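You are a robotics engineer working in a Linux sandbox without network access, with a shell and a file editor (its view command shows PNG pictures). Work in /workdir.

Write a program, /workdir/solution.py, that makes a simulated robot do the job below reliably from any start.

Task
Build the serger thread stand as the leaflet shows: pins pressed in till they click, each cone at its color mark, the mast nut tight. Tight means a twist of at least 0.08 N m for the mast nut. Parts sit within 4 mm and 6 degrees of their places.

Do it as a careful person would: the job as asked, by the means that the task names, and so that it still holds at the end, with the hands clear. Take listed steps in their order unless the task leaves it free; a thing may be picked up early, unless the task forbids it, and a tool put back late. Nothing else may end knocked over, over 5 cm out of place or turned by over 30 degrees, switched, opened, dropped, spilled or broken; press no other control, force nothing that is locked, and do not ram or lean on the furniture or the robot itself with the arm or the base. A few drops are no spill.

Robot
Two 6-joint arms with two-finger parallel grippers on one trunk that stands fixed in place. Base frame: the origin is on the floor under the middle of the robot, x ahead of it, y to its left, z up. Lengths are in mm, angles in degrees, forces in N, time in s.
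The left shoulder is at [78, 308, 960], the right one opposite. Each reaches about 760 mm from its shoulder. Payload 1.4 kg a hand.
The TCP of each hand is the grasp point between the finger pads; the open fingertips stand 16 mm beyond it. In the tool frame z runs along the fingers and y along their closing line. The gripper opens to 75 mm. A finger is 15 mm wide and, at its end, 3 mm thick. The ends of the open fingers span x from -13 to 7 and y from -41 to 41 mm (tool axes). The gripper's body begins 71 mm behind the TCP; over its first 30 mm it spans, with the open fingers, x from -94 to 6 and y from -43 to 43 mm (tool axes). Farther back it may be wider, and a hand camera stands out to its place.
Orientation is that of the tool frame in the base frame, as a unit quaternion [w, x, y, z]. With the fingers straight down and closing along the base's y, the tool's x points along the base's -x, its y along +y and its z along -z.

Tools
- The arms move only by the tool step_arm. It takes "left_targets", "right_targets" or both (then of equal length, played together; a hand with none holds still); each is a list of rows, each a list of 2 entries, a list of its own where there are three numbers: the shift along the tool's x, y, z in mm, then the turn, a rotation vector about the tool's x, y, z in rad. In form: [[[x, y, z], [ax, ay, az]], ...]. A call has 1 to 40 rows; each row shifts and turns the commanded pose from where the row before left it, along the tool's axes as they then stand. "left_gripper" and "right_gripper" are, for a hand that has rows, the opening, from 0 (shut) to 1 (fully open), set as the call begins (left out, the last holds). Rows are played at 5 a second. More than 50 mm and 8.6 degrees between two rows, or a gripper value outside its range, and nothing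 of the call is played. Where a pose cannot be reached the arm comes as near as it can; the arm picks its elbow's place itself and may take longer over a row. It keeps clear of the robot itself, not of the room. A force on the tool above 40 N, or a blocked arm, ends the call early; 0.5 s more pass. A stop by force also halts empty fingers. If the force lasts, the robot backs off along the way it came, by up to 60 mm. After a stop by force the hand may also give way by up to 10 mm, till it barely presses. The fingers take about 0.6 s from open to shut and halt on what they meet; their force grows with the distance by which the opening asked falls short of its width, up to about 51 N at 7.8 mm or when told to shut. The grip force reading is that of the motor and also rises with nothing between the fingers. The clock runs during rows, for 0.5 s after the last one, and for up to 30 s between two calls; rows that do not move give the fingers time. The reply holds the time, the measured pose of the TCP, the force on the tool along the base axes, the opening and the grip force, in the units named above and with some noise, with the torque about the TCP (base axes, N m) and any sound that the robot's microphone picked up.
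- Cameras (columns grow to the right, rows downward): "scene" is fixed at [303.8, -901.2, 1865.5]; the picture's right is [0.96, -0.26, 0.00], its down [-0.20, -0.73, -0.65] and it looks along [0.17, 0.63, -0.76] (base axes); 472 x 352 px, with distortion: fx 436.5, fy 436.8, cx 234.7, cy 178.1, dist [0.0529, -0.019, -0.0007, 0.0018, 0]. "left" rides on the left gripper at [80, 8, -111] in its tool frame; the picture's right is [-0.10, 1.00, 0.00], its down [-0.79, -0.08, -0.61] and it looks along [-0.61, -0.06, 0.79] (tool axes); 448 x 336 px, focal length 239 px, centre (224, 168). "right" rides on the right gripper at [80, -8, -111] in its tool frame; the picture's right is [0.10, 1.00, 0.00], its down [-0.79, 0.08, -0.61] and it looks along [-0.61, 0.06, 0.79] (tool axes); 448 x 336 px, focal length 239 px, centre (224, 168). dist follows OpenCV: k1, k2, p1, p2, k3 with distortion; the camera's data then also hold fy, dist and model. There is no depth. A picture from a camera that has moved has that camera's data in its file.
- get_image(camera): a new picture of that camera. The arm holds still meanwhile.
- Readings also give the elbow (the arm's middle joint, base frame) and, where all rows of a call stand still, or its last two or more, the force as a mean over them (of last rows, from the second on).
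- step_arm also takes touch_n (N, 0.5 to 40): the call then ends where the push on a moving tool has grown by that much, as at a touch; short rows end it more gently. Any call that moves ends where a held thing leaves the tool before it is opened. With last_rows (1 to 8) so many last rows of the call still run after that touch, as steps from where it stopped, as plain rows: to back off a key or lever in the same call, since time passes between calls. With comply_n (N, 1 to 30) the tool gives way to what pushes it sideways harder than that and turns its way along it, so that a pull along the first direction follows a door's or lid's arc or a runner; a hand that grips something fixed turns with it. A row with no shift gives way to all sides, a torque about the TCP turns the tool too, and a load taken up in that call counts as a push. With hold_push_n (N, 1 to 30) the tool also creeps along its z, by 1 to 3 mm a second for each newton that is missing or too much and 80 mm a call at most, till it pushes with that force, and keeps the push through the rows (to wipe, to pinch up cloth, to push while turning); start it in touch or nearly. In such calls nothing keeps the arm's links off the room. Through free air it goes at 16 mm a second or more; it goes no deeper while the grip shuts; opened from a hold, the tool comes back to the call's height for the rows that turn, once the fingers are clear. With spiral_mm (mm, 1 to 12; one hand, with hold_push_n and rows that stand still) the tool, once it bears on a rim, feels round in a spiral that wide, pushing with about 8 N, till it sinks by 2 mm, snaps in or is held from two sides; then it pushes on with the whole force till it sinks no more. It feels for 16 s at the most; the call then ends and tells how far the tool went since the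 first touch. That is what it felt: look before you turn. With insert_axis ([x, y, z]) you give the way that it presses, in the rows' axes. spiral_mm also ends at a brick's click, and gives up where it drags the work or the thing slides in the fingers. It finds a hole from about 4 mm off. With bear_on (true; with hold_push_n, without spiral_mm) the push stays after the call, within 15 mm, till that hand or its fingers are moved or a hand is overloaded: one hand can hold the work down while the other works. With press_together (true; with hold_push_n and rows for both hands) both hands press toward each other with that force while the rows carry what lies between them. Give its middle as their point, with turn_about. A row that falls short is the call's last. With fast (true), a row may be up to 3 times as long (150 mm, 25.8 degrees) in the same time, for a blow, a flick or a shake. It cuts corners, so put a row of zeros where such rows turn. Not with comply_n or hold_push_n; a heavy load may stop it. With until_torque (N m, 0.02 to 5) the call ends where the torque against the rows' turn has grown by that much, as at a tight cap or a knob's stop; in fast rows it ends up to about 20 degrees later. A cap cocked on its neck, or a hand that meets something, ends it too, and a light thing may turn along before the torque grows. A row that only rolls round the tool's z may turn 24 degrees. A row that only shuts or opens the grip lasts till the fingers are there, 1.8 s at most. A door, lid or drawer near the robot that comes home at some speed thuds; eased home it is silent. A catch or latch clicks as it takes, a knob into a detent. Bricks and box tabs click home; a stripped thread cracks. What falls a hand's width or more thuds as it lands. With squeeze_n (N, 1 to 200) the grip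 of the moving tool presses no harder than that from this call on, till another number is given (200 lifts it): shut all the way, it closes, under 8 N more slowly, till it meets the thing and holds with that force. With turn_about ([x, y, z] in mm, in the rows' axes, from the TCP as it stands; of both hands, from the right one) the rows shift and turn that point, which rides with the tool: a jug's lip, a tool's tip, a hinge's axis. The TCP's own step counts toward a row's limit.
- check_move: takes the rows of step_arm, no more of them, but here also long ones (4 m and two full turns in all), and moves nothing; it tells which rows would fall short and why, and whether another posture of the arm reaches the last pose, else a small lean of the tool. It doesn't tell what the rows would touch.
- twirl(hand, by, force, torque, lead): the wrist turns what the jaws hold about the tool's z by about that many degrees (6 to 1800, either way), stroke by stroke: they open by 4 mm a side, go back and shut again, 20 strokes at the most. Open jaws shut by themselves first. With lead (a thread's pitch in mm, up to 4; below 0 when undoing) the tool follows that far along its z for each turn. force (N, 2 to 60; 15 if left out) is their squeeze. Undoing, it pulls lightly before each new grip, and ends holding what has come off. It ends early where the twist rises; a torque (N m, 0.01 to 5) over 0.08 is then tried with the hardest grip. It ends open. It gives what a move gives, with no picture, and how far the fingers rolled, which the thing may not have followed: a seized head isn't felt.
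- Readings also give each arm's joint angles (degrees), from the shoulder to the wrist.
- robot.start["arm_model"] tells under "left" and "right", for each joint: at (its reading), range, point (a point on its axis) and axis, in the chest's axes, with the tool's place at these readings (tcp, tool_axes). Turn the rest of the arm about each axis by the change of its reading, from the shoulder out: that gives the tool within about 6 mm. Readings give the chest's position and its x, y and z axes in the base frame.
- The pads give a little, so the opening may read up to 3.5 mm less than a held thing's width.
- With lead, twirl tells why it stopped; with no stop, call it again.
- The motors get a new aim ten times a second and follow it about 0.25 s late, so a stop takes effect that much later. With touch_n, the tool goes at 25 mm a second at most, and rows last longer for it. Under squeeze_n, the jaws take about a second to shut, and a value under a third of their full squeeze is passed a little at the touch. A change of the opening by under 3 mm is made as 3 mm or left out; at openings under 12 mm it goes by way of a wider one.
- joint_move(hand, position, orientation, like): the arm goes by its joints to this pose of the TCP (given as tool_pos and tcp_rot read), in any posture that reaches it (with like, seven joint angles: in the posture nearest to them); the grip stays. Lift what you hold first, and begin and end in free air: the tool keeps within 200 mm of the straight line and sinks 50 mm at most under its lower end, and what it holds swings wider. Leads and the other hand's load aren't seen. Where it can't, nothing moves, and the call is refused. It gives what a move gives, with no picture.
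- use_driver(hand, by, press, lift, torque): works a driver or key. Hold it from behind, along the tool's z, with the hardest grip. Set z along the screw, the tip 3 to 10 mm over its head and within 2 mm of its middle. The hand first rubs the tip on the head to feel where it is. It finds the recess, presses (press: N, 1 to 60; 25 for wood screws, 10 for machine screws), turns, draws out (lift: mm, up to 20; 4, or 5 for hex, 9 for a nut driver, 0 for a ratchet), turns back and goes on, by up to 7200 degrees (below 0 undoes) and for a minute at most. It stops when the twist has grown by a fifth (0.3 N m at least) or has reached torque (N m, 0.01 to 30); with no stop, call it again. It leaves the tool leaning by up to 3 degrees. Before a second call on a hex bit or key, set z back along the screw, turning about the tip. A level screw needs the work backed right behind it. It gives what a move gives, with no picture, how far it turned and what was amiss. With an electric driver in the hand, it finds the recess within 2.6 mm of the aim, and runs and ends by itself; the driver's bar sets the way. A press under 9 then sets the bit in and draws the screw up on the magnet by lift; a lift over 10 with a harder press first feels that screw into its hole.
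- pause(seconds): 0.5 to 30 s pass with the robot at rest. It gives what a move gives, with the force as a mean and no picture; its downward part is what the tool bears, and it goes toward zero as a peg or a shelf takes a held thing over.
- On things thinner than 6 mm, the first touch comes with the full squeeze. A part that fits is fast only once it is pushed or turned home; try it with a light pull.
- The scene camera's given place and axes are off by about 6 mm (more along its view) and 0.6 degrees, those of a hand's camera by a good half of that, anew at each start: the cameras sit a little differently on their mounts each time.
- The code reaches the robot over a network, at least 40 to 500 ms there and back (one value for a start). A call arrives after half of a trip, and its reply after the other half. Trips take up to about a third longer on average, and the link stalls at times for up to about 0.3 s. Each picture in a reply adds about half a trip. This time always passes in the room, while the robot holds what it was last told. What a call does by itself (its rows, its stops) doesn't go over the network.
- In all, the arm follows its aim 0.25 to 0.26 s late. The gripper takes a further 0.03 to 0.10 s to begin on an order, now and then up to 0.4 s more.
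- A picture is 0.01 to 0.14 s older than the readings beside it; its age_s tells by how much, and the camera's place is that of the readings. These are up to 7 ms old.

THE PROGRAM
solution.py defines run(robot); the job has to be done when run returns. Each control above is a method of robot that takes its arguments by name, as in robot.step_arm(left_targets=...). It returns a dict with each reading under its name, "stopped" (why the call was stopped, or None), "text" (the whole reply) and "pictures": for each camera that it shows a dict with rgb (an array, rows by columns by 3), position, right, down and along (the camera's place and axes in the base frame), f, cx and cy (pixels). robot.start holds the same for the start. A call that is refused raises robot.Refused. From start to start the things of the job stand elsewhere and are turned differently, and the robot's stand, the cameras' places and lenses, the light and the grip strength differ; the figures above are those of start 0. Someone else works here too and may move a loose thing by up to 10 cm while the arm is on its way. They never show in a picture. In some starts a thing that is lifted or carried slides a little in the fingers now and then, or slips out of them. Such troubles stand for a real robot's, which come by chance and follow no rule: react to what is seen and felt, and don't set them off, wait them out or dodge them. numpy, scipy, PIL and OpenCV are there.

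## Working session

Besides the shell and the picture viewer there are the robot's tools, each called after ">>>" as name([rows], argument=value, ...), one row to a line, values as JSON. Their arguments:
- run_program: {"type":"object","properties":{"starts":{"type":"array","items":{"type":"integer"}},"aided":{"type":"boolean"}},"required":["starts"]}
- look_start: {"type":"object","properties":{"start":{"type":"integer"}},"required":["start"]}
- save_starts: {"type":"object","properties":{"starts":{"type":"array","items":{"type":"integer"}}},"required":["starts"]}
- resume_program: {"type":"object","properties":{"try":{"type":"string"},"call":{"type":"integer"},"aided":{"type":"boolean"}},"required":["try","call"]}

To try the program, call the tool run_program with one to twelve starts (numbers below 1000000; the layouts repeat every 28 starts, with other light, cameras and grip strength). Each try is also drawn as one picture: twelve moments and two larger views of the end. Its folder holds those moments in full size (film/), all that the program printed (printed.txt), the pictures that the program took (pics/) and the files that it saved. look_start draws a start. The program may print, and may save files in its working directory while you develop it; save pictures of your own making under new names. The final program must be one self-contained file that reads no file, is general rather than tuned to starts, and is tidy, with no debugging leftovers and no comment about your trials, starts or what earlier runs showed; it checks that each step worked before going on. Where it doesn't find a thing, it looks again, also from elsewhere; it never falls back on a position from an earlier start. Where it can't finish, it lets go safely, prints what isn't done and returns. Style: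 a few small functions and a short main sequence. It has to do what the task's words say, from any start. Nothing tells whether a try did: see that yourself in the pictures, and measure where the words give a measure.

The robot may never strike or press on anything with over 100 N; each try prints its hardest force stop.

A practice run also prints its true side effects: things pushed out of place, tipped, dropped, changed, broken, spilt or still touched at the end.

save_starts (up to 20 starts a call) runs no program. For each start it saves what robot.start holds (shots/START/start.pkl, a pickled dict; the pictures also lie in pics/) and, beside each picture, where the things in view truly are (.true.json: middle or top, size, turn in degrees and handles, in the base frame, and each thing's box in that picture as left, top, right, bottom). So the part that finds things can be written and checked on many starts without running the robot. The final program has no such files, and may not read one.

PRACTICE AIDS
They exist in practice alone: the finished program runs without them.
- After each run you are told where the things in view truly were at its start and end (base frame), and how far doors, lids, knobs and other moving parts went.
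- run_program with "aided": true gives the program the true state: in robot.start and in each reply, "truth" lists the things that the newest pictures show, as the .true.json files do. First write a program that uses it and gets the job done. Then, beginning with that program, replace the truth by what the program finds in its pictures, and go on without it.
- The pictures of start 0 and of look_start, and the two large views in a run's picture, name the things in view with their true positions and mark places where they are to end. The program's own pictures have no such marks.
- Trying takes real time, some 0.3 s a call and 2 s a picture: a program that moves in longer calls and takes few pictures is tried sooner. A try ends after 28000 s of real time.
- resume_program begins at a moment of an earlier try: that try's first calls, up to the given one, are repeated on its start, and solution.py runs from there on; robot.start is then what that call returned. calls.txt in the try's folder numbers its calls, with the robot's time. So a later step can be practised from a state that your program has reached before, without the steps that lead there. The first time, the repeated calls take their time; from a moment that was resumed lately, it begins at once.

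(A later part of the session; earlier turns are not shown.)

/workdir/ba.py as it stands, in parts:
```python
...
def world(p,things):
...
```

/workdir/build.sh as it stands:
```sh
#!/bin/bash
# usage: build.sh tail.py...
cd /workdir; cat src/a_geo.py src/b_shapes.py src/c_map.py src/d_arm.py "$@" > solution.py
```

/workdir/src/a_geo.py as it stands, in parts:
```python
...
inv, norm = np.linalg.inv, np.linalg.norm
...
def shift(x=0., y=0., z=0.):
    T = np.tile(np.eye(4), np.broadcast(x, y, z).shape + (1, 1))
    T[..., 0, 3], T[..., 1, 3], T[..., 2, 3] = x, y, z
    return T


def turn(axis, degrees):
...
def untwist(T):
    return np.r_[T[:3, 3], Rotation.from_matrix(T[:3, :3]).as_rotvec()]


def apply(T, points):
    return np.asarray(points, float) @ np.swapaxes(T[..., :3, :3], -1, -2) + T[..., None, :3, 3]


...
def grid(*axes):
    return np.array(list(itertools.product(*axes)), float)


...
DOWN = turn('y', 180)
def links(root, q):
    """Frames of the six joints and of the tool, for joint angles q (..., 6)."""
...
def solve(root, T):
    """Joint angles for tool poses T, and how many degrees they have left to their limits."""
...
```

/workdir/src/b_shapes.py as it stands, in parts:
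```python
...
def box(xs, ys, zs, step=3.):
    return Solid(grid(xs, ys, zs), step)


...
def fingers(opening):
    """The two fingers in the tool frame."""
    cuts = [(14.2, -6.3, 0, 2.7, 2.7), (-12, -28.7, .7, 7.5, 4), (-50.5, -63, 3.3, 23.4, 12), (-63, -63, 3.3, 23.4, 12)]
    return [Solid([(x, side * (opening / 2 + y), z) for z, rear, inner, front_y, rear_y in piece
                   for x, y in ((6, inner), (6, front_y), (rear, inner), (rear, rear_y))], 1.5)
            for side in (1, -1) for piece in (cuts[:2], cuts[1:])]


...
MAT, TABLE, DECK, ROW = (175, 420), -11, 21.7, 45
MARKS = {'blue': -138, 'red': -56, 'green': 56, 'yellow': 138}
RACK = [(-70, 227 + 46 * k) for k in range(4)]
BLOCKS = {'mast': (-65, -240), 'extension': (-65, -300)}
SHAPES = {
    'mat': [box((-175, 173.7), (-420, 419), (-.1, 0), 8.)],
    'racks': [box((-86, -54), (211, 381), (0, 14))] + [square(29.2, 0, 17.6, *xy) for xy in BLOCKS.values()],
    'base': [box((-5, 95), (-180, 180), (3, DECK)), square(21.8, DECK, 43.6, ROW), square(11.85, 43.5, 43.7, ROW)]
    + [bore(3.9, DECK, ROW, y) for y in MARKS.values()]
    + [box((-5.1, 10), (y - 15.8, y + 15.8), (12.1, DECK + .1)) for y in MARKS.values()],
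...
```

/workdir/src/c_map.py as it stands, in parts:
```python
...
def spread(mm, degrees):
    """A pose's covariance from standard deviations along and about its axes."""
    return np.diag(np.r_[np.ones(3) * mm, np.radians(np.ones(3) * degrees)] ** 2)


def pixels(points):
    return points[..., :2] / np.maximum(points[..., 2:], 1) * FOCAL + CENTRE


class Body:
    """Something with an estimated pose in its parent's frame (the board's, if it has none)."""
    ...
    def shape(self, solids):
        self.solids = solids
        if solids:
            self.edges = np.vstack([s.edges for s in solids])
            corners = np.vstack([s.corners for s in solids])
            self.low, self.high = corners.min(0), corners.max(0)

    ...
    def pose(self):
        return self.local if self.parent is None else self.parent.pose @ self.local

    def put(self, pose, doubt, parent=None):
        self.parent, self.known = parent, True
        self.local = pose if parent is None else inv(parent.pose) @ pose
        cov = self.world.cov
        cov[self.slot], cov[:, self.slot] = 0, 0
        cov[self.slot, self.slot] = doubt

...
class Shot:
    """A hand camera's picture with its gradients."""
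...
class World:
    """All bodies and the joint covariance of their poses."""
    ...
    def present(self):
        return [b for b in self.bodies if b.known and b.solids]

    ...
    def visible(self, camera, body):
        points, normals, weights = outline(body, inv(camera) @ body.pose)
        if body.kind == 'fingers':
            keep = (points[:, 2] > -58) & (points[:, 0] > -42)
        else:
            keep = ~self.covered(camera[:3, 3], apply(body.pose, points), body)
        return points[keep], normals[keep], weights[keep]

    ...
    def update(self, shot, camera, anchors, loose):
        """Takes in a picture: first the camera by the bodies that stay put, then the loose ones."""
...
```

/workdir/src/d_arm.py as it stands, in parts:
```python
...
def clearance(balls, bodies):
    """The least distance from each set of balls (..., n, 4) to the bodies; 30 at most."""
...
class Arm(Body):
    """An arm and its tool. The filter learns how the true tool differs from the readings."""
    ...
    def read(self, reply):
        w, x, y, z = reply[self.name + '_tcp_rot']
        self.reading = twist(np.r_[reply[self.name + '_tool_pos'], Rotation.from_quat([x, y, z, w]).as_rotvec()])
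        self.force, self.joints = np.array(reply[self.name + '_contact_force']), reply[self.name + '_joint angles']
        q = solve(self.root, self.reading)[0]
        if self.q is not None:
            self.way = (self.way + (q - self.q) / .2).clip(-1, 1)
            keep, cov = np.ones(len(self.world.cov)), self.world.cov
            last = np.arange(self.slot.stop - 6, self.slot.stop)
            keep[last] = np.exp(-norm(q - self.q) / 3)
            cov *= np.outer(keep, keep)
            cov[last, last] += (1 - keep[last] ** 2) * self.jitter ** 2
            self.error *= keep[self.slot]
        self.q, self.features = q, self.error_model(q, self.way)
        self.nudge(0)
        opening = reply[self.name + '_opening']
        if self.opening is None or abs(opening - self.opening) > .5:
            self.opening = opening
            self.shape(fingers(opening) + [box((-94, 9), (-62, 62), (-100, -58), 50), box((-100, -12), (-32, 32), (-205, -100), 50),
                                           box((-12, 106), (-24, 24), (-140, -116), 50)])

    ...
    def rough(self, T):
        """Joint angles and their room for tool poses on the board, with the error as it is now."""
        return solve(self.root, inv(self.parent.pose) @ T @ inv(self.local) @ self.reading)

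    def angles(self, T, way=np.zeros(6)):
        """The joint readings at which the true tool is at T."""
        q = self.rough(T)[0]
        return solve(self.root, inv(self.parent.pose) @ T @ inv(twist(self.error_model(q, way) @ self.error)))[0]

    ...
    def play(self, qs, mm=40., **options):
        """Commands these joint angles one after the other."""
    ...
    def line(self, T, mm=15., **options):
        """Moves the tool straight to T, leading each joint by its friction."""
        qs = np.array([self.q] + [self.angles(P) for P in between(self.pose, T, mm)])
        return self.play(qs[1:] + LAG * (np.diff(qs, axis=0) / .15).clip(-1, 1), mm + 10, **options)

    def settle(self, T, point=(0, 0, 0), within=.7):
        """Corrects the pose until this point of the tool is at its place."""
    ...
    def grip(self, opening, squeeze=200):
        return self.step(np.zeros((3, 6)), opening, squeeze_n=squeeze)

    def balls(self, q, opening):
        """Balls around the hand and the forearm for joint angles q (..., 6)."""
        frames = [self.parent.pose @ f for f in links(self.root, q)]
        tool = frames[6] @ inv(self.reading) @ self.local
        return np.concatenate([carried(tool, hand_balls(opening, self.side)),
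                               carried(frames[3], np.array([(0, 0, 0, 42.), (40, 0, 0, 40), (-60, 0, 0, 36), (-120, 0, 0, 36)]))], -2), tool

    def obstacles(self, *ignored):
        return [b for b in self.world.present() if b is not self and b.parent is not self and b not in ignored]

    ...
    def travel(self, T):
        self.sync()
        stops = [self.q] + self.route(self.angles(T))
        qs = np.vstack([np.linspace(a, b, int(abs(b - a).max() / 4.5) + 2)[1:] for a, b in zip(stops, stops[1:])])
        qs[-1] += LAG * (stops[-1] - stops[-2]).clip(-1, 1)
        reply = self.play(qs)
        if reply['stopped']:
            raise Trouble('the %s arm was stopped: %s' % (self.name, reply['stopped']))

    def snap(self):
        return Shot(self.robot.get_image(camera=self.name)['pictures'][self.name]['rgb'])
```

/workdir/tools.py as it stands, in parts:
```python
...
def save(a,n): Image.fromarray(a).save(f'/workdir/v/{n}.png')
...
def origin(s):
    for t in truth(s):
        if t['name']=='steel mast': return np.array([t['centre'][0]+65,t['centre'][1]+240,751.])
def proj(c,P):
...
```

```bash
cd /workdir && cat > src/x_dbg.py <<'E'


# ---- development only
import pickle, time
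from PIL import Image
np.set_printoptions(precision=2, suppress=True, linewidth=200)
NAMES = {'cone holder': 'holder', 'serger cone': 'cone', 'spool pin': 'pin', 'steel mast': 'mast', 'mast extension': 'extension',
         'thread guide bar': 'bar', 'mast nut': 'nut'}
COUNT = [0]
def deg(T):
    return untwist(T) * [1, 1, 1, 57.3, 57.3, 57.3]
def overlay(world, shot, tag=''):
    im = cv2.resize(shot.rgb, None, fx=2, fy=2, interpolation=cv2.INTER_CUBIC)
    for b in world.present():
        if b.kind == 'hand' or b.kind == 'room': continue
        p = world.visible(shot.pose, b)[0]
        for u, v in (pixels(apply(inv(shot.pose) @ b.pose, p)) + .5) * 2 - .5:
            cv2.circle(im, (int(u * 16), int(v * 16)), 9, (255, 0, 0) if b.parent is None else (0, 255, 0), -1, cv2.LINE_AA, 4)
    im = np.ascontiguousarray(im[::-1, ::-1]); cv2.putText(im, '%d %s' % (COUNT[0], tag), (5, 25), 0, .8, (255, 255, 0), 2)
    Image.fromarray(im).save('o%03d.jpg' % COUNT[0], quality=90); COUNT[0] += 1
E
cat > src/x_exp.py <<'E'

def setup(robot):
    w = World(); tr = robot.start['truth']
    m = [t for t in tr if t['name'] == 'steel mast'][0]['centre']; w.o = o = np.array([m[0] + 65, m[1] + 240, 751.])
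    trunk = Body(w, 'trunk', shift(*-o), spread(3, .3))
    w.arms = [Arm(w, robot, trunk, n) for n in ('left', 'right')]
    w.fixed = [Body(w, k, shift(), spread(0, 0)) for k in ('mat', 'racks', 'base')]
    room = Body(w, 'room', shift(), spread(0, 0)); room.shape([box((-205, 600), (-700, 600), (-60, TABLE), 500), box((-175, 175), (-420, 420), (TABLE, -.5), 500), box((250, 600), (-400, 250), (TABLE, 300), 500), box((-100-o[0], 165-o[0]), (-460-o[1], 460-o[1]), (-200, 130), 500)])
    w.parts = []
    seen=set()
    for t in tr:
        if t['name'] in NAMES and (t['name'],tuple(t['centre'])) not in seen:
            seen.add((t['name'],tuple(t['centre'])))
            k = NAMES[t['name']]; h = max(s.corners[:, 2].max() for s in SHAPES[k])
            T = shift(*(t['centre'] - o)) @ turn('z', t['yaw'] + 90 if k == 'bar' else 0)
            if t['tilt'] > 80 and k == 'cone': T = T @ turn('y', 95)
            w.parts.append(Body(w, k, T @ shift(z=-h / 2), spread((.7, .7, .3), (.1, .1, 1 if k == 'bar' else .1))))
    for arm in w.arms:
        f = Body(w, 'fingers', shift(), spread(0, 0), arm); f.shape(fingers(75))
        s = Shot(robot.start['pictures'][arm.name]['rgb'])
        for _ in range(2): w.update(s, arm.camera, [f], [])
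        print('mount', arm.name, deg(arm.camera.local), f.match); overlay(w, s, 'fingers'); f.known = False
    return w

def look(arm, tag='', *loose):
    w = arm.world; s = arm.snap(); t = time.time(); before = arm.pose
    loose = list(loose) + [b for b in w.parts if b.parent is not None and b not in loose]
    for b in loose:
        if b.parent is not None: w.cov[b.slot, b.slot] += spread(.1, .3)
    w.update(s, arm.camera, w.fixed + [b for b in w.parts if b not in loose and b.known], loose)
    print(' look', COUNT[0], tag, arm.name, 'tool moved', deg(inv(before) @ arm.pose), ' '.join('%s %.2f' % (b.kind, b.match) for b in w.fixed + loose if b.match is not None), '%.2fs' % (time.time() - t))
    overlay(w, s, tag)
    return s

def aimed(arm, target, dist=260, tilt=25, dyaw=0):
    root = (arm.parent.pose @ arm.root)[:3, 3]; yaw = np.degrees(np.arctan2(target[1] - root[1], target[0] - root[0])) + dyaw
    R = turn('z', yaw) @ turn('y', -tilt) @ DOWN @ arm.camera.local
    R[:3, 3] = np.array(target) - R[:3, :3] @ (0, -.25 * dist, dist)
    return R @ inv(arm.camera.local)

def survey(w):
    for arm in w.arms:
        s = arm.side
        for tg, tilt in (((0, s * 230, 0), 15), ((30, s * 120, 0), 30)):
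            for d in (300, 260, 220):
                T = aimed(arm, tg, d + 40, tilt)
                if arm.rough(T)[1] > 4: break
            else: continue
            arm.travel(T); look(arm, 'survey')
        park(arm)

def park(arm):
    arm.travel(arm.parent.pose @ shift(270, arm.side * 400, 980) @ turn('y', -10) @ DOWN)

SPEC = {'pin': ((72,), 15, 11.5, 34), 'holder': ((20,), 15, 37, 62), 'cone': ((70,), 15, 45, 75), 'mast': ((85,), 90, 18.6, 42), 'extension': ((68,), 90, 11.8, 38),
        'nut': ((11,), 15, 27, 50)}
def grasps(kind):
    hs, step = SPEC[kind][:2]
    c = grid(hs, range(-30, 91, 5))
    return turn('z', np.arange(0, 360, step)) @ (shift(z=c[:, 0]) @ turn('y', -c[:, 1]) @ DOWN)[:, None], c

def rate(arm, tools, opening, up, ignore):
    poses = np.array([tools, tools @ shift(z=-35), shift(z=up) @ tools])
    q, room = arm.rough(poses); score = np.minimum(room.min(0) / 12, 1) - .002 * abs(q[0, ..., 4:]).sum(-1)
    ok = room.min(0) > 0
    if ok.any():
        gap = clearance(arm.balls(q[:2, ok], opening)[0], arm.obstacles(*ignore)).min(0)
        score[ok] += np.minimum(gap / 10, 1) - 1 - 5 * (gap < 2)
    return score - 5 * ~ok

def plan(w, part, goal, up, like=45):
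    G, c = grasps(part.kind); best = None
    for arm in w.arms:
        ig = [part] + w.arms
        a, b = rate(arm, part.pose @ G, SPEC[part.kind][3], 30, ig), rate(arm, goal @ G, SPEC[part.kind][3], up, ig)
        s = np.minimum(a.max(1), b.max(1)) - .004 * abs(c[:, 1] - like); k = s.argmax()
        if best is None or s[k] > best[0]: best = (s[k], arm, G[k, a[k].argmax()], G[k, b[k].argmax()], c[k])
    print('plan', part.kind, best[0], best[1].name, best[4])
    return best[1:4]

def say(arm, r, tag):
    print('  ', tag, 't', r['t'], 'F', arm.force, 'M', r[arm.name + '_wrist_torque'], 'open', r[arm.name + '_opening'], r[arm.name + '_finger_force'], 'pos', arm.pose[:3, 3], 'stopped:', r['stopped'],
          '|', ' '.join(l for l in r['text'].split('\n') if not l.startswith(('left_', 'right_', 'chest', 't:'))))

def pick(arm, part, g, lift=30, squeeze=200):
    w = arm.world
    for other in w.arms:
        if other is not arm and other.pose[1, 3] * other.side < 330 - w.o[1] * other.side: park(other)
    arm.grip(SPEC[part.kind][3]); arm.travel(part.pose @ g @ shift(z=-50)); look(arm, 'pre', part)
    arm.line(part.pose @ g); arm.settle(part.pose @ g); look(arm, 'at', part); arm.settle(part.pose @ g)
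    print('   grasp miss', deg(inv(part.pose @ g) @ arm.pose))
    say(arm, arm.grip(0, squeeze), 'grip')
    part.put(part.pose, spread(1.5, 2), arm); arm.load = part
    say(arm, arm.line(shift(z=lift) @ arm.pose, 6), 'lift'); look(arm, 'held')
    print('   in hand', deg(part.local @ g))

def bring(arm, part, g0, g1, goal, hover):
    spin = g1 @ inv(g0); tool = lambda z: goal @ shift(z=z) @ spin @ inv(part.local)
    arm.travel(tool(hover + 25)); look(arm, 'over')
    arm.line(tool(hover + 4)); arm.settle(tool(hover + 4), part.local[:3, 3]); look(arm, 'hover'); arm.settle(tool(hover + 4), part.local[:3, 3])
    print('   hover miss', deg(inv(goal @ shift(z=hover + 4) @ spin) @ part.pose))

def release(arm, part, goal, opening):
    say(arm, arm.grip(opening), 'open'); part.put(goal, spread(1, 1)); arm.load = None
    arm.line(arm.pose @ shift(z=-45)); look(arm, 'left', part); print('   final', deg(inv(goal) @ part.pose))
E
cat > src/x_run.py <<'E'

def run(robot):
    w = setup(robot); survey(w)
    pins = sorted([p for p in w.parts if p.kind == 'pin'], key=lambda p: p.pose[1, 3])
    for k, (pin, y) in enumerate(zip(pins, MARKS.values())):
        goal = shift(ROW, y, DECK - 12)
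        arm, g0, g1 = plan(w, pin, goal, 40)
        pick(arm, pin, g0); bring(arm, pin, g0, g1, goal, 12)
        down = arm.pose[:3, :3].T @ (0, 0, -1)
        if k % 2 == 0:
            say(arm, arm.step(np.zeros((2, 6)), hold_push_n=25, spiral_mm=4, insert_axis=down.tolist()), 'spiral')
        else:
            for _ in range(14): say(arm, arm.step([np.r_[down * 2, 0, 0, 0]]), 'push')
        print('   now', deg(inv(goal) @ pin.pose))
        look(arm, 'in'); print('   now', deg(inv(goal) @ pin.pose))
        release(arm, pin, goal, 34)
E
./build.sh src/x_dbg.py src/x_exp.py src/x_run.py
```

```text
(no output)
```

>>> run_program(starts=[25], aided=true)

```text
start 25: the program ran to its end; ended at 259 s after 158 calls; force stops 0; side effects: none; picture: runs/008_start25/film.png
truly, at the start (base frame, mm): cone holder middle [424.0, -295.0, 768.0], turned -30.0 degrees; serger cone middle [552.0, 295.0, 803.0], turned 115.0 degrees; cone holder middle [260.0, -104.0, 768.0], turned -33.0 degrees; serger cone middle [455.0, 310.0, 803.0], turned 110.0 degrees; cone holder middle [520.0, -275.0, 768.0], turned -90.0 degrees; serger cone middle [497.0, 215.0, 803.0], turned 179.0 degrees; cone holder middle [520.0, -367.0, 768.0], turned -90.0 degrees; serger cone middle [425.0, 233.0, 803.0], turned -90.0 degrees; steel mast middle [350.0, -260.0, 806.0], turned -90.0 degrees; mast extension middle [350.0, -320.0, 807.0], turned -90.0 degrees; thread guide bar middle [345.0, -20.0, 757.0], turned -89.0 degrees; spool pin middle [345.0, 345.0, 799.0], turned -90.0 degrees; spool pin middle [345.0, 299.0, 799.0], turned -90.0 degrees; spool pin middle [345.0, 253.0, 799.0], turned -90.0 degrees; spool pin middle [345.0, 207.0, 799.0],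 turned -90.0 degrees; mast nut middle [369.0, -366.0, 759.0], turned 5.0 degrees
truly, at the end (base frame, mm): cone holder middle [424.0, -295.0, 768.0], turned -30.0 degrees; serger cone middle [552.0, 295.0, 803.0], turned 115.0 degrees; cone holder middle [260.0, -104.0, 768.0], turned -33.0 degrees; serger cone middle [455.0, 310.0, 803.0], turned 110.0 degrees; cone holder middle [520.0, -275.0, 768.0], turned -90.0 degrees; serger cone middle [497.0, 215.0, 803.0], turned 179.0 degrees; cone holder middle [520.0, -367.0, 768.0], turned -90.0 degrees; serger cone middle [425.0, 233.0, 803.0], turned -90.0 degrees; steel mast middle [350.0, -260.0, 806.0], turned -90.0 degrees; mast extension middle [350.0, -320.0, 807.0], turned -90.0 degrees; thread guide bar middle [345.0, -20.0, 757.0], turned -88.0 degrees; spool pin middle [495.0, 87.0, 779.0], turned -132.0 degrees; spool pin middle [466.0, 41.0, 813.0], turned -104.0 degrees; spool pin middle [430.0, -86.0, 779.0], turned -67.0 degrees; spool pin middle [432.0, -175.0, 779.0], turned -65.0 degrees; mast nut middle [369.0, -366.0, 759.0], turned 5.0 degrees
 [110.0, -130.0]
   push t 242.3 F [ 0.  -0.3  0. ] M [0.0, 0.02, -0.03] open 10.6 52.1 pos [ 48.17 136.61  92.91] stopped: None | left joints allow a turn about the tool's z of: [110.0, -130.0]
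   push t 243.4 F [ 1.2 -0.6  1.5] M [-0.01, -0.04, 0.02] open 10.6 52.0 pos [ 48.13 136.52  92.61] stopped: None | left joints allow a turn about the tool's z of: [110.0, -130.0]
   push t 244.4 F [0.  0.6 3.5] M [0.03, 0.15, -0.03] open 10.6 51.3 pos [ 47.84 136.32  92.13] stopped: None | left joints allow a turn about the tool's z of: [110.0, -130.0]
   push t 245.5 F [ 0.5 -0.1  7. ] M [0.07, 0.2, -0.01] open 10.6 51.9 pos [ 47.94 136.69  91.93] stopped: None | left joints allow a turn about the tool's z of: [110.0, -130.0]
   push t 246.8 F [0.1 0.1 5.2] M [0.01, 0.25, -0.02] open 10.6 51.7 pos [ 47.76 136.15  91.94] stopped: None | left joints allow a turn about the tool's z of: [110.0, -130.0]
   push t 247.9 F [ 0.4 -0.1  8.5] M [0.09, 0.25, -0.05] open 10.6 52.5 pos [ 47.84 136.29  91.83] stopped: None | left joints allow a turn about the tool's z of: [110.0, -130.0]
   push t 249.0 F [-0.5  0.7  9.8] M [0.04, 0.39, -0.01] open 10.8 51.9 pos [ 47.55 135.8   91.66] stopped: None | left joints allow a turn about the tool's z of: [110.0, -130.0]
   push t 250.1 F [-0.2 -0.1 10. ] M [0.1, 0.25, -0.03] open 10.8 52.0 pos [ 47.75 135.96  91.66] stopped: None | left joints allow a turn about the tool's z of: [110.0, -130.0]
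   push t 251.1 F [-1.3  0.6 10.5] M [0.1, 0.32, 0.02] open 10.8 52.1 pos [ 47.94 136.18  91.67] stopped: None | left joints allow a turn about the tool's z of: [110.0, -130.0]
   push t 252.3 F [-2.   1.8 11.4] M [0.13, 0.28, 0.04] open 10.8 52.2 pos [ 47.51 136.01  91.51] stopped: None | left joints allow a turn about the tool's z of: [110.0, -130.0]
   push t 253.4 F [-1.3  0.8 12.2] M [0.11, 0.3, 0.0] open 10.8 52.4 pos [ 47.71 136.26  91.42] stopped: None | left joints allow a turn about the tool's z of: [110.0, -130.0]
   now [  2.67  -1.38  10.75  -0.14  -0.94 -44.91]
 look 32 in left tool moved [ 0.29  0.02 -0.92  0.05 -0.01 -0.07] mat 0.91 base 0.80 pin 0.83 0.39s
   now [  1.93  -1.03  11.52  -0.27  -1.02 -44.86]
   open t 256.2 F [ 0.7 -0.1  2.1] M [-0.02, 0.1, 0.02] open 33.8 0.0 pos [ 48.94 136.09  77.93] stopped: None | left joints allow a turn about the tool's z of: [110.0, -130.0]
 look 33 left left tool moved [ 0.85 -0.19  0.19  0.01  0.09 -0.04] mat 0.79 base 0.85 pin 0.22 0.45s
   final [-0.13 -0.32 -0.02  0.06 -0.12  0.  ]
```

```bash
cd /workdir && sed -i "s/if not l.startswith(('left_', 'right_', 'chest', 't:'))/if not l.startswith(('left', 'right', 'chest', 't:'))/" src/x_exp.py; sed 's/| left joints.*//' runs/008_start25/printed.txt | cut -c1-260 | head -70; cat > mont.py <<'E'
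import sys,glob
from tools import *
d=sys.argv[1]; ids=[int(a) for a in sys.argv[3:]]; cols=int(sys.argv[2])
ims=[np.array(Image.open(glob.glob(f'runs/{d}*/o{i:03d}.jpg')[0])) for i in ids]
g=grid(ims,cols)
if g.shape[1]>1900: g=cv2.resize(g,None,fx=1900/g.shape[1],fy=1900/g.shape[1],interpolation=cv2.INTER_AREA)
save(g,'a')
E
python mont.py 008 3 6 7 8 9 10 11
```

```text
mount left [  88.89    7.71 -112.26  -28.45  -31.37   91.74] 0.7720210716105957
mount right [  77.52   -8.41 -105.23  -30.53  -27.61   80.91] 0.7439240052189985
 look 2 survey left tool moved [ 0.78 -1.71  0.07  1.26 -1.33 -2.07] mat 0.93 racks 0.92 base 0.93 0.49s
 look 3 survey left tool moved [ 0.2  -0.39 -1.12 -0.11  0.08  0.08] mat 0.91 racks 0.81 base 0.93 0.59s
 look 4 survey right tool moved [-1.07  0.9   2.96 -1.74  2.35  1.06] mat 0.93 racks 0.70 base 0.90 0.46s
 look 5 survey right tool moved [ 2.99 -4.5   3.61  0.31  0.28 -0.2 ] mat 0.79 racks 0.71 base 0.91 0.54s
plan pin 0.977949844276627 right [72. 45.]
 look 6 pre right tool moved [10.34 -1.02  2.4   0.29  1.56 -0.79] mat 0.89 racks 0.81 base 0.93 pin 0.72 0.35s
 look 7 at right tool moved [ 1.5  -0.66  0.52  0.16  0.16 -0.24] mat 0.45 racks 0.83 base 0.93 pin 0.82 0.39s
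   grasp miss [ 0.2   0.09 -0.62  0.07  0.08 -0.37]
   grip t 40.3 F [1.8 2.8 0.2] M [-0.01, 0.02, 0.0] open 11.0 51.9 pos [-70.18 226.47  74.63] stopped: None | right joints allow a turn about the tool's z of: [120.0, -120.0]
   lift t 42.4 F [-1.   0.6 -1.5] M [0.05, -0.05, -0.01] open 11.0 51.8 pos [-70.42 225.51 102.36] stopped: None | right joints allow a turn about the tool's z of: [110.0, -120.0]
 look 8 held right tool moved [ 0.51  0.45 -0.08  0.02  0.05 -0.08] mat 0.42 racks 0.89 base 1.00 pin 0.85 0.39s
   in hand [-0.89  0.17  2.33  0.02 -0.15  0.3 ]
 look 9 over right tool moved [-0.49  1.81  0.23 -0.27 -0.11  0.13] mat 0.96 base 0.92 pin 0.75 0.22s
 look 10 hover right tool moved [-0.97  0.46 -0.22 -0.1  -0.16 -0.02] mat 0.94 base 0.91 pin 0.80 0.26s
   hover miss [ 1.85 -2.66 -0.6  -0.57 -0.25 -0.44]
   spiral t 78.4 F [-8.9 -3.7 13.8] M [-0.06, 0.38, 0.08] open 11.0 51.6 pos [  52.94 -135.25   92.09] stopped: None | right joints allow a turn about the tool's z of: [110.0, -120.0] the right tool went since the first touch: [0.3, -0.1, -0.3]
   now [ 20.43   6.59  10.47   5.57  -6.74 -45.98]
 look 11 in right tool moved [-2.47 -1.23 -0.4   0.14 -0.33 -0.01] mat 0.80 base 0.85 pin 0.67 0.27s
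   now [ 22.25   5.69  12.78   5.72  -7.01 -46.05]
   open t 81.0 F [0.5 0.6 0.7] M [0.01, -0.06, 0.02] open 34.0 0.0 pos [  34.95 -143.63   62.66] stopped: None | right joints allow a turn about the tool's z of: [110.0, -120.0]
 look 12 left right tool moved [ 1.47 -0.4   0.61 -0.07  0.24  0.03] mat 0.62 base 0.85 pin 0.17 0.36s
   final [ 0.02  0.11  0.82  0.1   0.1  -0.01]
plan pin 0.9867267524783079 right [72. 45.]
 look 13 pre right tool moved [ 1.05 -0.33  0.03  0.12  0.17 -0.19] mat 0.77 racks 0.88 pin 0.84 0.35s
 look 14 at right tool moved [-0.38 -0.07 -0.76  0.15 -0.01 -0.07] mat 0.54 racks 0.91 pin 0.75 0.34s
   grasp miss [ 0.54 -0.76  0.61  0.09  0.27 -0.35]
   grip t 105.4 F [-0.5 -0.5  0.2] M [0.01, 0.02, -0.02] open 11.0 54.1 pos [-69.56 272.6   75.12] stopped: None | right joints allow a turn about the tool's z of: [110.0, -120.0]
   lift t 107.4 F [-0.9 -0.8 -2.7] M [0.07, -0.02, 0.01] open 11.0 53.0 pos [-70.62 271.54 101.42] stopped: None | right joints allow a turn about the tool's z of: [110.0, -120.0]
 look 15 held right tool moved [ 0.72 -0.47  0.24  0.06  0.09 -0.05] mat 0.55 racks 0.94 pin 0.87 0.37s
   in hand [ 0.33 -0.    1.16 -0.4  -0.58  1.04]
 look 16 over right tool moved [-0.85  0.51 -0.21 -0.01 -0.17 -0.13] mat 0.92 base 0.94 pin 0.86 0.34s
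 look 17 hover right tool moved [-0.5   0.56  0.06 -0.   -0.1   0.02] mat 0.90 base 0.92 pin 0.79 0.35s
   hover miss [ 0.17  1.15  1.84  0.33 -0.04  0.01]
   push t 126.0 F [-1.3  1.   3.5] M [-0.09, 0.09, -0.08] open 10.8 51.4 pos [ 46.01 -55.63  98.14] stopped: None | right joints allow a turn about the tool's z of: [120.0, -120.0]
   push t 127.2 F [-0.7 -0.4  1. ] M [-0.04, 0.05, -0.05] open 10.8 51.4 pos [ 46.68 -54.9   97.8 ] stopped: None | right joints allow a turn about the tool's z of: [120.0, -120.0]
   push t 128.3 F [ 0.1 -0.2  1.3] M [-0.03, 0.07, 0.01] open 11.0 52.9 pos [ 47.39 -54.36  95.7 ] stopped: None | right joints allow a turn about the tool's z of: [120.0, -120.0]
   push t 129.4 F [ 0.2 -0.3  1.9] M [0.0, 0.03, -0.03] open 10.8 52.6 pos [ 47.43 -54.49  94.03] stopped: None | right joints allow a turn about the tool's z of: [120.0, -120.0]
   push t 130.4 F [-0.3  0.   1.1] M [-0.03, 0.03, -0.02] open 11.0 52.6 pos [ 48.55 -53.6   94.07] stopped: None | right joints allow a turn about the tool's z of: [120.0, -120.0]
   push t 131.6 F [-1.  -0.9  2. ] M [-0.01, 0.08, -0.01] open 10.8 51.6 pos [ 49.53 -52.72  94.01] stopped: None | right joints allow a turn about the tool's z of: [120.0, -120.0]
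   push t 132.7 F [-0.8 -0.2  2.2] M [-0.02, 0.0, -0.03] open 11.0 52.1 pos [ 50.35 -52.21  93.88] stopped: None | right joints allow a turn about the tool's z of: [120.0, -120.0]
   push t 133.8 F [-2.8 -1.3  4.1] M [-0.08, 0.15, 0.02] open 11.0 51.6 pos [ 51.91 -51.3   93.71] stopped: None | right joints allow a turn about the tool's z of: [120.0, -120.0]
   push t 134.9 F [-1.5 -0.7  4. ] M [-0.04, 0.08, 0.02] open 11.0 51.7 pos [ 52.85 -50.93  93.67] stopped: None | right joints allow a turn about the tool's z of: [120.0, -120.0]
   push t 136.0 F [-0.9 -0.9  3.8] M [-0.1, 0.15, 0.03] open 11.0 51.3 pos [ 53.95 -50.62  93.62] stopped: None | right joints allow a turn about the tool's z of: [120.0, -120.0]
   push t 137.0 F [-1.7 -1.   5.4] M [-0.1, 0.21, -0.01] open 11.0 51.2 pos [ 55.03 -49.99  93.47] stopped: None | right joints allow a turn about the tool's z of: [120.0, -120.0]
   push t 138.1 F [-2.  -1.6  4.7] M [-0.01, 0.21, -0.01] open 11.0 52.5 pos [ 56.64 -49.72  93.3 ] stopped: None | right joints allow a turn about the tool's z of: [120.0, -120.0]
   push t 139.2 F [-1.9 -1.3  7. ] M [-0.13, 0.23, -0.03] open 11.0 52.3 pos [ 58.26 -49.08  92.93] stopped: None | right joints allow a turn about the tool's z of: [120.0, -120.0]
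   push t 140.3 F [-2.  -1.4  6.6] M [-0.17, 0.22, -0.03] open 11.0 52.0 pos [ 58.76 -48.83  92.9 ] stopped: None | right joints allow a turn about the tool's z of: [120.0, -120.0]
   now [ 18.66   9.68  10.33   2.77  -3.11 -30.03]
 look 18 in right tool moved [-1.6  -0.04 -0.25  0.03 -0.23 -0.05] mat 0.91 base 0.89 pin 0.78 0.41s
   now [ 19.7   10.13  11.73   2.96  -3.29 -30.11]
   open t 142.9 F [-1.3 -0.7  0.6] M [-0.05, -0.01, 0.03] open 34.0 0.1 pos [ 60.74 -48.3   95.98] stopped: None | right hand out of reach, approached as far as the arm can: row 1 (row 1: the arm can't take that pose from this posture; short by 0.0 mm and 3.0 
 look 19 left right tool moved [ 0.62  0.46  0.26 -0.11  0.08  0.02] mat 0.90 base 0.90 pin 0.12 0.38s
   final [-0.1   0.8   0.5  -0.19  0.   -0.  ]
plan pin 0.9401103591534252 right [72. 55.]
 look 20 pre right tool moved [ 0.73  2.54 -0.23 -0.29  0.08 -0.23] mat 0.87 racks 0.88 pin 0.68 0.31s
 look 21 at right tool moved [ 0.3  -0.14 -0.03 -0.    0.06 -0.1 ] mat 0.77 racks 0.91 pin 0.82 0.25s
   grasp miss [-6.77  0.37 -2.58 -0.05 -0.73  0.18]
   grip t 165.7 F [-0.3 -0.8  0.4] M [0.07, -0.02, -0.02] open 10.6 52.1 pos [-69.7  320.77  81.29] stopped: None | right joints allow a turn about the tool's z of: [110.0, -120.0]
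   lift t 167.8 F [-3.8 -6.7 -1. ] M [0.05, 0.01, 0.03] open 10.6 52.1 pos [-69.1  318.58 110.63] stopped: None | right joints allow a turn about the tool's z of: [110.0, -120.0]
 look 22 held right tool moved [-0.01  1.46 -0.27 -0.12 -0.02 -0.07] mat 0.80 racks 0.88 pin 0.65 0.29s
   in hand [ 6.5  -0.33  0.71 -0.06  0.02  0.09]
 look 23 over right tool moved [-0.9  -1.7   0.33  0.25 -0.13  0.08] mat 0.82 base 0.92 pin 0.78 0.31s
 look 24 hover right tool moved [ 0.49  0.15  0.21 -0.06  0.07  0.02] mat 0.90 base 0.88 pin 0.68 0.33s
   hover miss [-0.23 -0.11 -0.54  1.99 -2.27 -0.46]
   spiral t 189.0 F [-0.8  0.3  6.8] M [-0.06, 0.06, 0.01] open 10.2 51.9 pos [73.39 86.43 84.09] stopped: None | right joints allow a turn about the tool's z of: [120.0, -110.0] the right tool went since the first touch: [15.5, 15.3, -8.8]
   now [ 38.23  38.85  -2.34   9.45  -8.09 -14.85]
 look 25 in right tool moved [-2.37 -0.24  0.23  0.04 -0.31 -0.15] mat 0.37 base 0.72 pin 0.31 0.30s
   now [ 39.56  39.66  -0.17   9.3   -8.5  -14.82]
```

View /workdir/v/a.png

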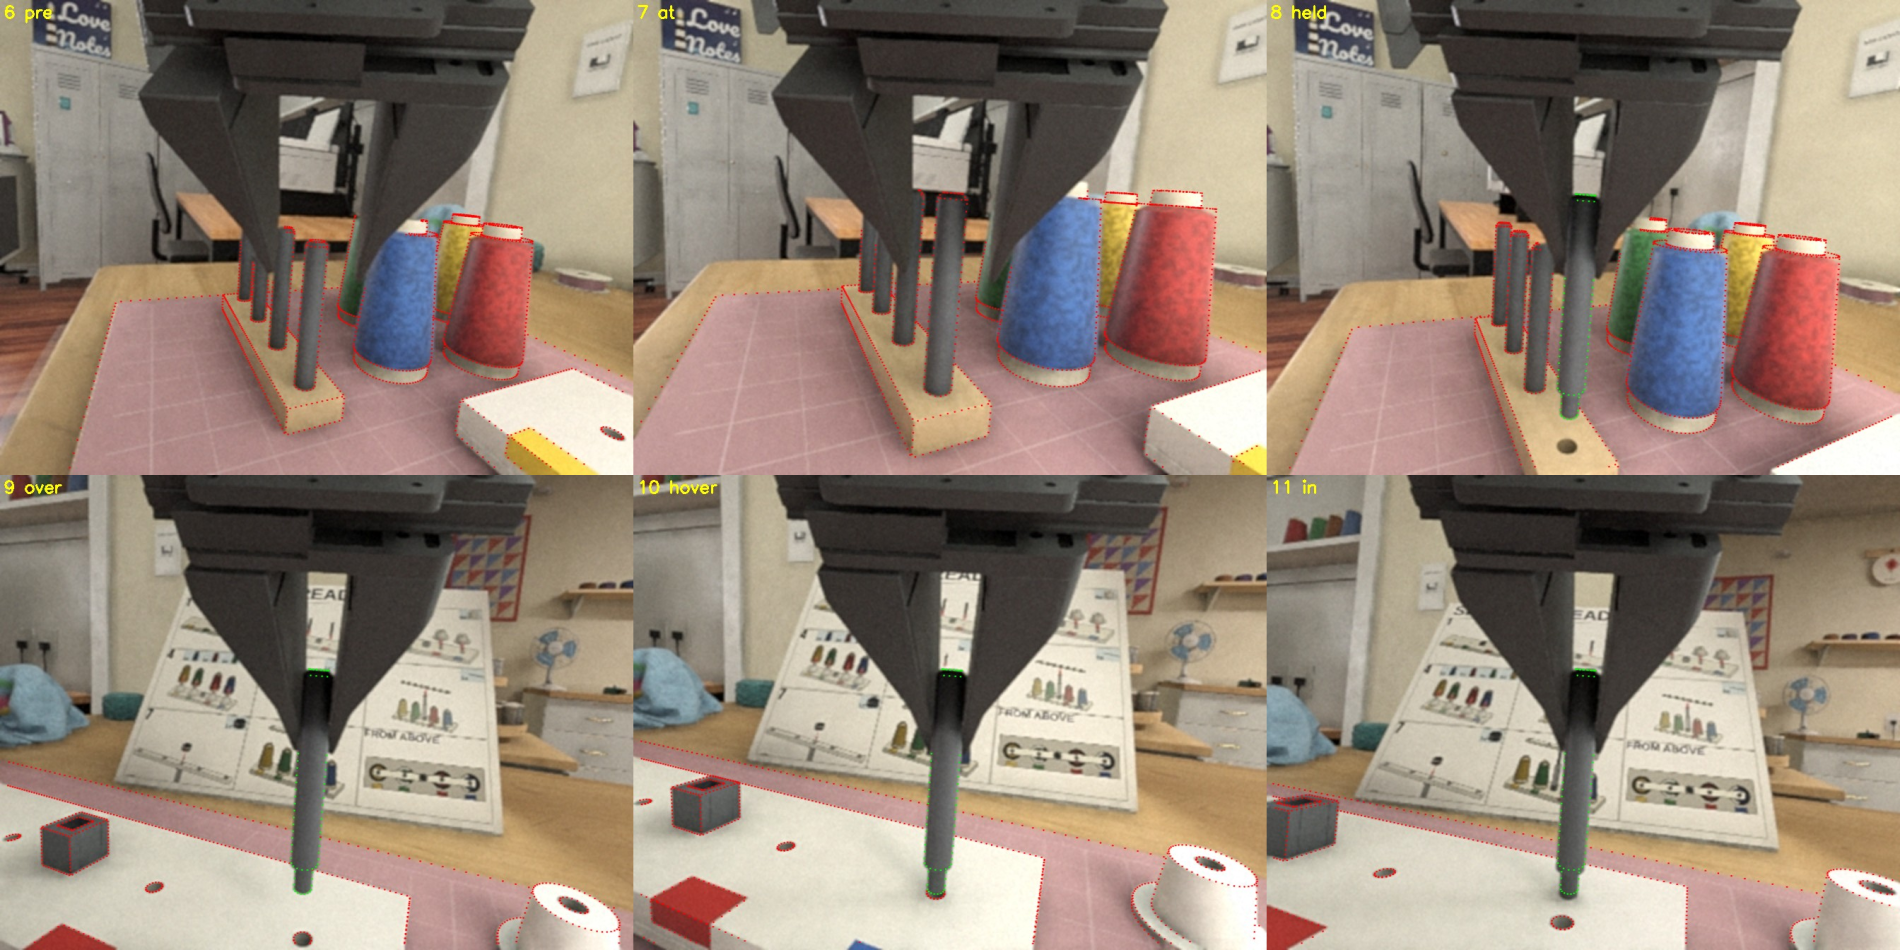

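```bash
cd /workdir && cat > src/x_run.py <<'E'

KP = np.array([80, 80, 80, 10, 10, 10.])
def geometric(arm, q, point):
    *frames, tool = links(arm.root, q)
    places, axes = np.array([f[:3, 3] for f in frames]), np.array([f[:3, k] for f, k in zip(frames, (2, 1, 1, 1, 2, 2))])
    return np.c_[np.cross(axes, apply(tool, [point])[0] - places) / 1000, axes].T

def run(robot):
    w = setup(robot); log = []
    for arm in w.arms:
        arm.grip(0)
        arm.travel(aimed(arm, (30, arm.side * 120, 0), 300, 30)); look(arm, 'survey')
        for tilt, dy in ((45, 0), (25, 30)):
            T = shift(45, arm.side * 100, DECK + 12) @ turn('z', -arm.side * (25 + dy)) @ turn('y', -tilt) @ DOWN
            arm.travel(shift(z=30) @ T); look(arm, 'over'); arm.line(T); q0 = arm.angles(T)
            for F in ((0, 0, 0), (0, 0, -3), (0, 0, -6), (0, 0, -9), (0, 0, -12), (3, 0, -12), (0, 3, -12), (0, -3, -12), (-3, 0, -12), (0, 0, -16), (0, 0, -20), (0, 0, -12), (0, 0, -6), (0, 0, 0)):
                r = arm.play([q0 + np.degrees(geometric(arm, q0, (0, 0, 14)).T @ np.r_[F, 0, 0, 0] / KP)], 10)
                say(arm, r, str(F))
                if arm.aim is None: break
                tau = geometric(arm, arm.q, (0, 0, 0)).T @ -np.r_[arm.force, r[arm.name + '_wrist_torque']]
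                dq = solve(arm.root, arm.aim)[0] - arm.q; print('      ', arm.q - q0, dq, tau); log.append((dq, tau))
                if F[2] in (-12, -20) and F[0] == F[1] == 0: look(arm, 'pressed')
            arm.line(shift(z=30) @ T)
        park(arm)
    dq, tau = np.array(log).transpose(1, 0, 2); dq = np.radians(dq)
    print((dq * tau).sum(0) / (dq * dq).sum(0))
E
./build.sh src/x_dbg.py src/x_exp.py src/x_run.py
```

```text
(no output)
```

>>> run_program(starts=[25,17], aided=true)

```text
start 25: the program ran to its end; ended at 149 s after 94 calls; force stops 0; side effects: none; picture: runs/009_start25/film.png
truly, at the start (base frame, mm): cone holder middle [424.0, -295.0, 768.0], turned -30.0 degrees; serger cone middle [552.0, 295.0, 803.0], turned 115.0 degrees; cone holder middle [260.0, -104.0, 768.0], turned -33.0 degrees; serger cone middle [455.0, 310.0, 803.0], turned 110.0 degrees; cone holder middle [520.0, -275.0, 768.0], turned -90.0 degrees; serger cone middle [497.0, 215.0, 803.0], turned 179.0 degrees; cone holder middle [520.0, -367.0, 768.0], turned -90.0 degrees; serger cone middle [425.0, 233.0, 803.0], turned -90.0 degrees; steel mast middle [350.0, -260.0, 806.0], turned -90.0 degrees; mast extension middle [350.0, -320.0, 807.0], turned -90.0 degrees; thread guide bar middle [345.0, -20.0, 757.0], turned -89.0 degrees; spool pin middle [345.0, 345.0, 799.0], turned -90.0 degrees; spool pin middle [345.0, 299.0, 799.0], turned -90.0 degrees; spool pin middle [345.0, 253.0, 799.0], turned -90.0 degrees; spool pin middle [345.0, 207.0, 799.0], turned -90.0 degrees; mast nut middle [369.0, -366.0, 759.0], turned 5.0 degrees
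truly, at the end (base frame, mm): cone holder middle [424.0, -295.0, 768.0], turned -30.0 degrees; serger cone middle [552.0, 295.0, 803.0], turned 115.0 degrees; cone holder middle [260.0, -104.0, 768.0], turned -33.0 degrees; serger cone middle [455.0, 310.0, 803.0], turned 110.0 degrees; cone holder middle [520.0, -275.0, 768.0], turned -90.0 degrees; serger cone middle [497.0, 215.0, 803.0], turned 179.0 degrees; cone holder middle [520.0, -367.0, 768.0], turned -90.0 degrees; serger cone middle [425.0, 233.0, 803.0], turned -90.0 degrees; steel mast middle [350.0, -260.0, 806.0], turned -90.0 degrees; mast extension middle [350.0, -320.0, 807.0], turned -90.0 degrees; thread guide bar middle [345.0, -20.0, 757.0], turned -89.0 degrees; spool pin middle [345.0, 345.0, 799.0], turned -90.0 degrees; spool pin middle [345.0, 299.0, 799.0], turned -90.0 degrees; spool pin middle [345.0, 253.0, 799.0], turned -90.0 degrees; spool pin middle [345.0, 207.0, 799.0], turned -90.0 degrees; mast nut middle [369.0, -366.0, 759.0], turned 5.0 degrees
l moved [-2.6  -1.77 -2.33  0.16 -0.51 -0.04] mat 0.94 racks 0.54 base 0.77 0.43s
   (3, 0, -12) t 129.7 F [-4.8 -0.7 12.5] M [-0.03, 0.11, 0.0] open 0.0 40.2 pos [ 45.53 -98.99  38.29] stopped: None | 
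       [-0.   -0.34  0.09  0.3   0.08  0.21] [-0.41  3.67  1.48  0.58 -2.29 -0.68] [-0.62  4.38  1.46 -0.42 -0.38 -0.16]
   (0, 3, -12) t 131.1 F [ 1.1 -2.1 12.7] M [-0.06, 0.14, 0.01] open 0.0 40.1 pos [ 44.18 -96.23  38.23] stopped: None | 
       [ 0.35 -0.26 -0.09  0.51  0.81  0.29] [0.52 3.79 2.11 2.58 1.13 0.29] [1.04 5.23 3.32 0.69 0.23 0.09]
   (0, -3, -12) t 133.0 F [ 0.6  4.4 11.6] M [-0.02, 0.08, -0.05] open 0.0 40.5 pos [  43.05 -100.01   37.02] stopped: None | 
       [-0.1  -0.27  0.02  0.92  0.31  0.15] [-0.77  4.11  2.67  5.59 -4.   -0.44] [-1.59  5.17  3.89  1.17 -0.75 -0.14]
   (-3, 0, -12) t 134.5 F [ 1.6  0.5 12.7] M [0.04, -0.05, -0.04] open 0.0 39.8 pos [ 41.76 -98.15  36.73] stopped: None | 
       [ 0.2  -0.15 -0.18  1.23  0.81  0.16] [ 0.21  4.19  3.32  7.48 -0.35  0.6 ] [ 0.14  5.67  4.07  1.22 -0.12  0.03]
   (0, 0, -16) t 135.8 F [ 1.9  0.8 16.2] M [-0.02, 0.06, 0.05] open 0.0 40.1 pos [ 42.46 -98.97  36.12] stopped: None | 
       [ 0.16 -0.25  0.2   0.59  0.48  0.19] [-0.16  5.16  2.94  5.81 -1.65  0.  ] [-0.01  7.08  5.04  1.43 -0.2   0.1 ]
   (0, 0, -20) t 137.1 F [-0.6  0.2 19.1] M [0.01, 0.09, 0.01] open 0.0 40.0 pos [ 41.31 -99.67  34.83] stopped: None | 
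       [ 0.08 -0.1   0.18  0.82  0.49  0.13] [-0.08  6.24  3.74  7.18 -1.94  0.11] [-0.2   7.83  4.79  0.96 -0.34 -0.02]
 look 18 pressed right tool moved [-4.53 -1.89 -2.11  0.39 -0.68 -0.2 ] mat 0.91 racks 0.55 base 0.81 0.49s
   (0, 0, -12) t 140.1 F [-2.6 -0.6 13.5] M [0.02, 0.08, 0.03] open 0.0 40.3 pos [ 46.37 -97.38  40.28] stopped: None | 
       [ 0.03 -0.4   0.28  0.32  0.57  0.07] [-0.03  4.08  2.07  4.48 -1.44  0.08] [-0.28  5.17  2.55  0.17 -0.31 -0.06]
 look 19 pressed right tool moved [ 1.99  0.89  0.57 -0.19  0.32  0.15] mat 0.97 racks 0.64 base 0.80 0.34s
   (0, 0, -6) t 142.8 F [-1.2 -0.6  7. ] M [0.07, -0.01, 0.06] open 0.0 40.1 pos [ 45.75 -97.83  40.3 ] stopped: None | 
       [-0.05 -0.46 -0.02  0.56  0.58  0.11] [ 0.05  2.3   1.2   1.84 -1.02 -0.04] [-0.05  2.77  1.41  0.17 -0.16  0.02]
   (0, 0, 0) t 144.6 F [3.5 0.5 3. ] M [0.0, 0.18, 0.1] open 0.0 39.8 pos [ 46.5  -97.14  41.39] stopped: None | 
       [ 0.13 -0.65  0.07  0.29  0.56  0.16] [-0.13  0.65 -0.07 -0.29 -0.56 -0.16] [0.36 1.67 1.95 0.83 0.03 0.15]
[70.49 75.24 79.4   9.45  9.64  9.72]

start 17: the program ran to its end; ended at 138 s after 94 calls; force stops 0; side effects: none; picture: runs/009_start17/film.png
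truly, at the start (base frame, mm): cone holder middle [430.0, -275.0, 768.0], turned -90.0 degrees; serger cone middle [515.0, 325.0, 803.0], turned -90.0 degrees; cone holder middle [277.0, -456.0, 764.0], turned -153.0 degrees; serger cone middle [425.0, 325.0, 803.0], turned -90.0 degrees; cone holder middle [518.0, -308.0, 768.0], turned -47.0 degrees; serger cone middle [515.0, 233.0, 803.0], turned -90.0 degrees; cone holder middle [613.0, -382.0, 763.0], turned 113.0 degrees; serger cone middle [425.0, 233.0, 803.0], turned -90.0 degrees; steel mast middle [350.0, -260.0, 806.0], turned -90.0 degrees; mast extension middle [350.0, -320.0, 807.0], turned -90.0 degrees; thread guide bar middle [308.0, 25.0, 757.0], turned -122.0 degrees; spool pin middle [345.0, 345.0, 799.0], turned -90.0 degrees; spool pin middle [345.0, 299.0, 799.0], turned -90.0 degrees; spool pin middle [345.0, 253.0, 799.0], turned -90.0 degrees; spool pin middle [345.0, 207.0, 799.0], turned -90.0 degrees; mast nut middle [288.0, -379.0, 759.0], turned -134.0 degrees
truly, at the end (base frame, mm): cone holder middle [430.0, -275.0, 768.0], turned -90.0 degrees; serger cone middle [515.0, 325.0, 803.0], turned -90.0 degrees; cone holder middle [277.0, -456.0, 764.0], turned -153.0 degrees; serger cone middle [425.0, 325.0, 803.0], turned -90.0 degrees; cone holder middle [518.0, -308.0, 768.0], turned -47.0 degrees; serger cone middle [515.0, 233.0, 803.0], turned -90.0 degrees; cone holder middle [613.0, -382.0, 763.0], turned 113.0 degrees; serger cone middle [425.0, 233.0, 803.0], turned -90.0 degrees; steel mast middle [350.0, -260.0, 806.0], turned -90.0 degrees; mast extension middle [350.0, -320.0, 807.0], turned -90.0 degrees; thread guide bar middle [308.0, 25.0, 757.0], turned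 -122.0 degrees; spool pin middle [345.0, 345.0, 799.0], turned -90.0 degrees; spool pin middle [345.0, 299.0, 799.0], turned -90.0 degrees; spool pin middle [345.0, 253.0, 799.0], turned -90.0 degrees; spool pin middle [345.0, 207.0, 799.0], turned -90.0 degrees; mast nut middle [288.0, -379.0, 759.0], turned -134.0 degrees
47  2.73  2.47 -1.1   0.07] [-0.16  6.42  4.14  0.78 -0.26 -0.  ]
 look 17 pressed right tool moved [0. 0. 0. 0. 0. 0.]  0.28s
   (3, 0, -12) t 120.2 F [-6.4 -2.  16. ] M [-0.16, 0.16, -0.04] open 0.0 35.1 pos [  46.45 -103.56   40.77] stopped: None | 
       [-0.34 -0.87 -0.47  1.44 -0.36 -0.22] [-0.06  4.13  1.94 -1.45 -2.14 -0.39] [-0.31  5.35  1.43 -0.96 -0.25 -0.22]
   (0, 3, -12) t 121.6 F [-2.  -2.9 16. ] M [-0.14, 0.08, -0.07] open 0.0 35.1 pos [ 44.15 -99.06  40.49] stopped: None | 
       [ 0.08 -0.79 -0.51  1.49  0.24 -0.12] [0.78 4.27 2.44 0.81 1.39 0.56] [ 0.85  6.05  2.91 -0.    0.18 -0.06]
   (0, -3, -12) t 123.3 F [ 2.7  3.6 15.7] M [-0.1, 0.09, -0.03] open 0.0 35.1 pos [  45.15 -104.46   40.37] stopped: None | 
       [-0.43 -0.93 -0.31  1.61 -0.25 -0.26] [-0.43  4.72  2.9   4.03 -3.77 -0.16] [-0.92  7.06  5.43  1.61 -0.51 -0.02]
   (-3, 0, -12) t 124.7 F [ 2.2  0.5 14.8] M [-0.03, 0.04, 0.02] open 0.0 35.1 pos [  42.05 -100.36   39.79] stopped: None | 
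       [ 0.04 -0.84 -0.35  1.86  0.21 -0.16] [ 0.36  4.85  3.4   6.09 -0.09  0.79] [ 0.19  6.46  4.62  1.22 -0.14  0.08]
   (0, 0, -16) t 126.1 F [ 1.2 -0.3 19.1] M [-0.16, 0.16, 0.05] open 0.0 35.5 pos [  44.95 -102.66   39.27] stopped: None | 
       [-0.27 -0.54 -0.74  1.87 -0.08 -0.2 ] [ 0.27  5.39  3.75  3.42 -1.51  0.21] [ 0.29  7.91  5.11  0.99 -0.08  0.08]
   (0, 0, -20) t 127.3 F [ 0.7  0.3 21.2] M [-0.13, 0.06, 0.02] open 0.0 35.5 pos [  42.55 -103.55   37.07] stopped: None | 
       [-0.24 -0.37 -0.57  2.1  -0.11 -0.24] [ 0.24  6.43  4.34  4.51 -1.87  0.26] [-0.01  8.8   5.61  1.09 -0.21  0.04]
 look 18 pressed right tool moved [-0.  0.  0.  0. -0.  0.]  0.29s
   (0, 0, -12) t 129.7 F [-1.3 -0.2 16.1] M [-0.07, 0.09, -0.02] open 0.0 34.9 pos [  45.05 -102.26   40.68] stopped: None | 
       [-0.19 -0.92 -0.37  1.49 -0.16 -0.2 ] [ 0.19  4.55  2.63  2.48 -1.03  0.21] [-0.14  6.39  3.6   0.42 -0.25 -0.07]
 look 19 pressed right tool moved [-0.  0.  0.  0.  0. -0.]  0.29s
   (0, 0, -6) t 132.0 F [1.5 0.3 9.8] M [-0.15, 0.17, -0.04] open 0.0 35.2 pos [  45.85 -101.97   42.18] stopped: None | 
       [-0.25 -1.08 -0.44  1.5  -0.02 -0.21] [ 0.25  2.9   1.57  0.48 -0.58  0.22] [ 0.19  4.13  2.92  0.66  0.   -0.01]
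   (0, 0, 0) t 133.4 F [0.7 0.4 5.5] M [-0.05, 0.04, 0.0] open 0.0 34.9 pos [  46.26 -100.98   44.18] stopped: None | 
       [-0.16 -1.48 -0.16  1.13 -0.04  0.04] [ 0.16  1.48  0.16 -1.13  0.04 -0.04] [-0.03  2.38  1.7   0.44 -0.06  0.02]
[82.41 78.26 80.41 10.49  9.09  6.49]
```

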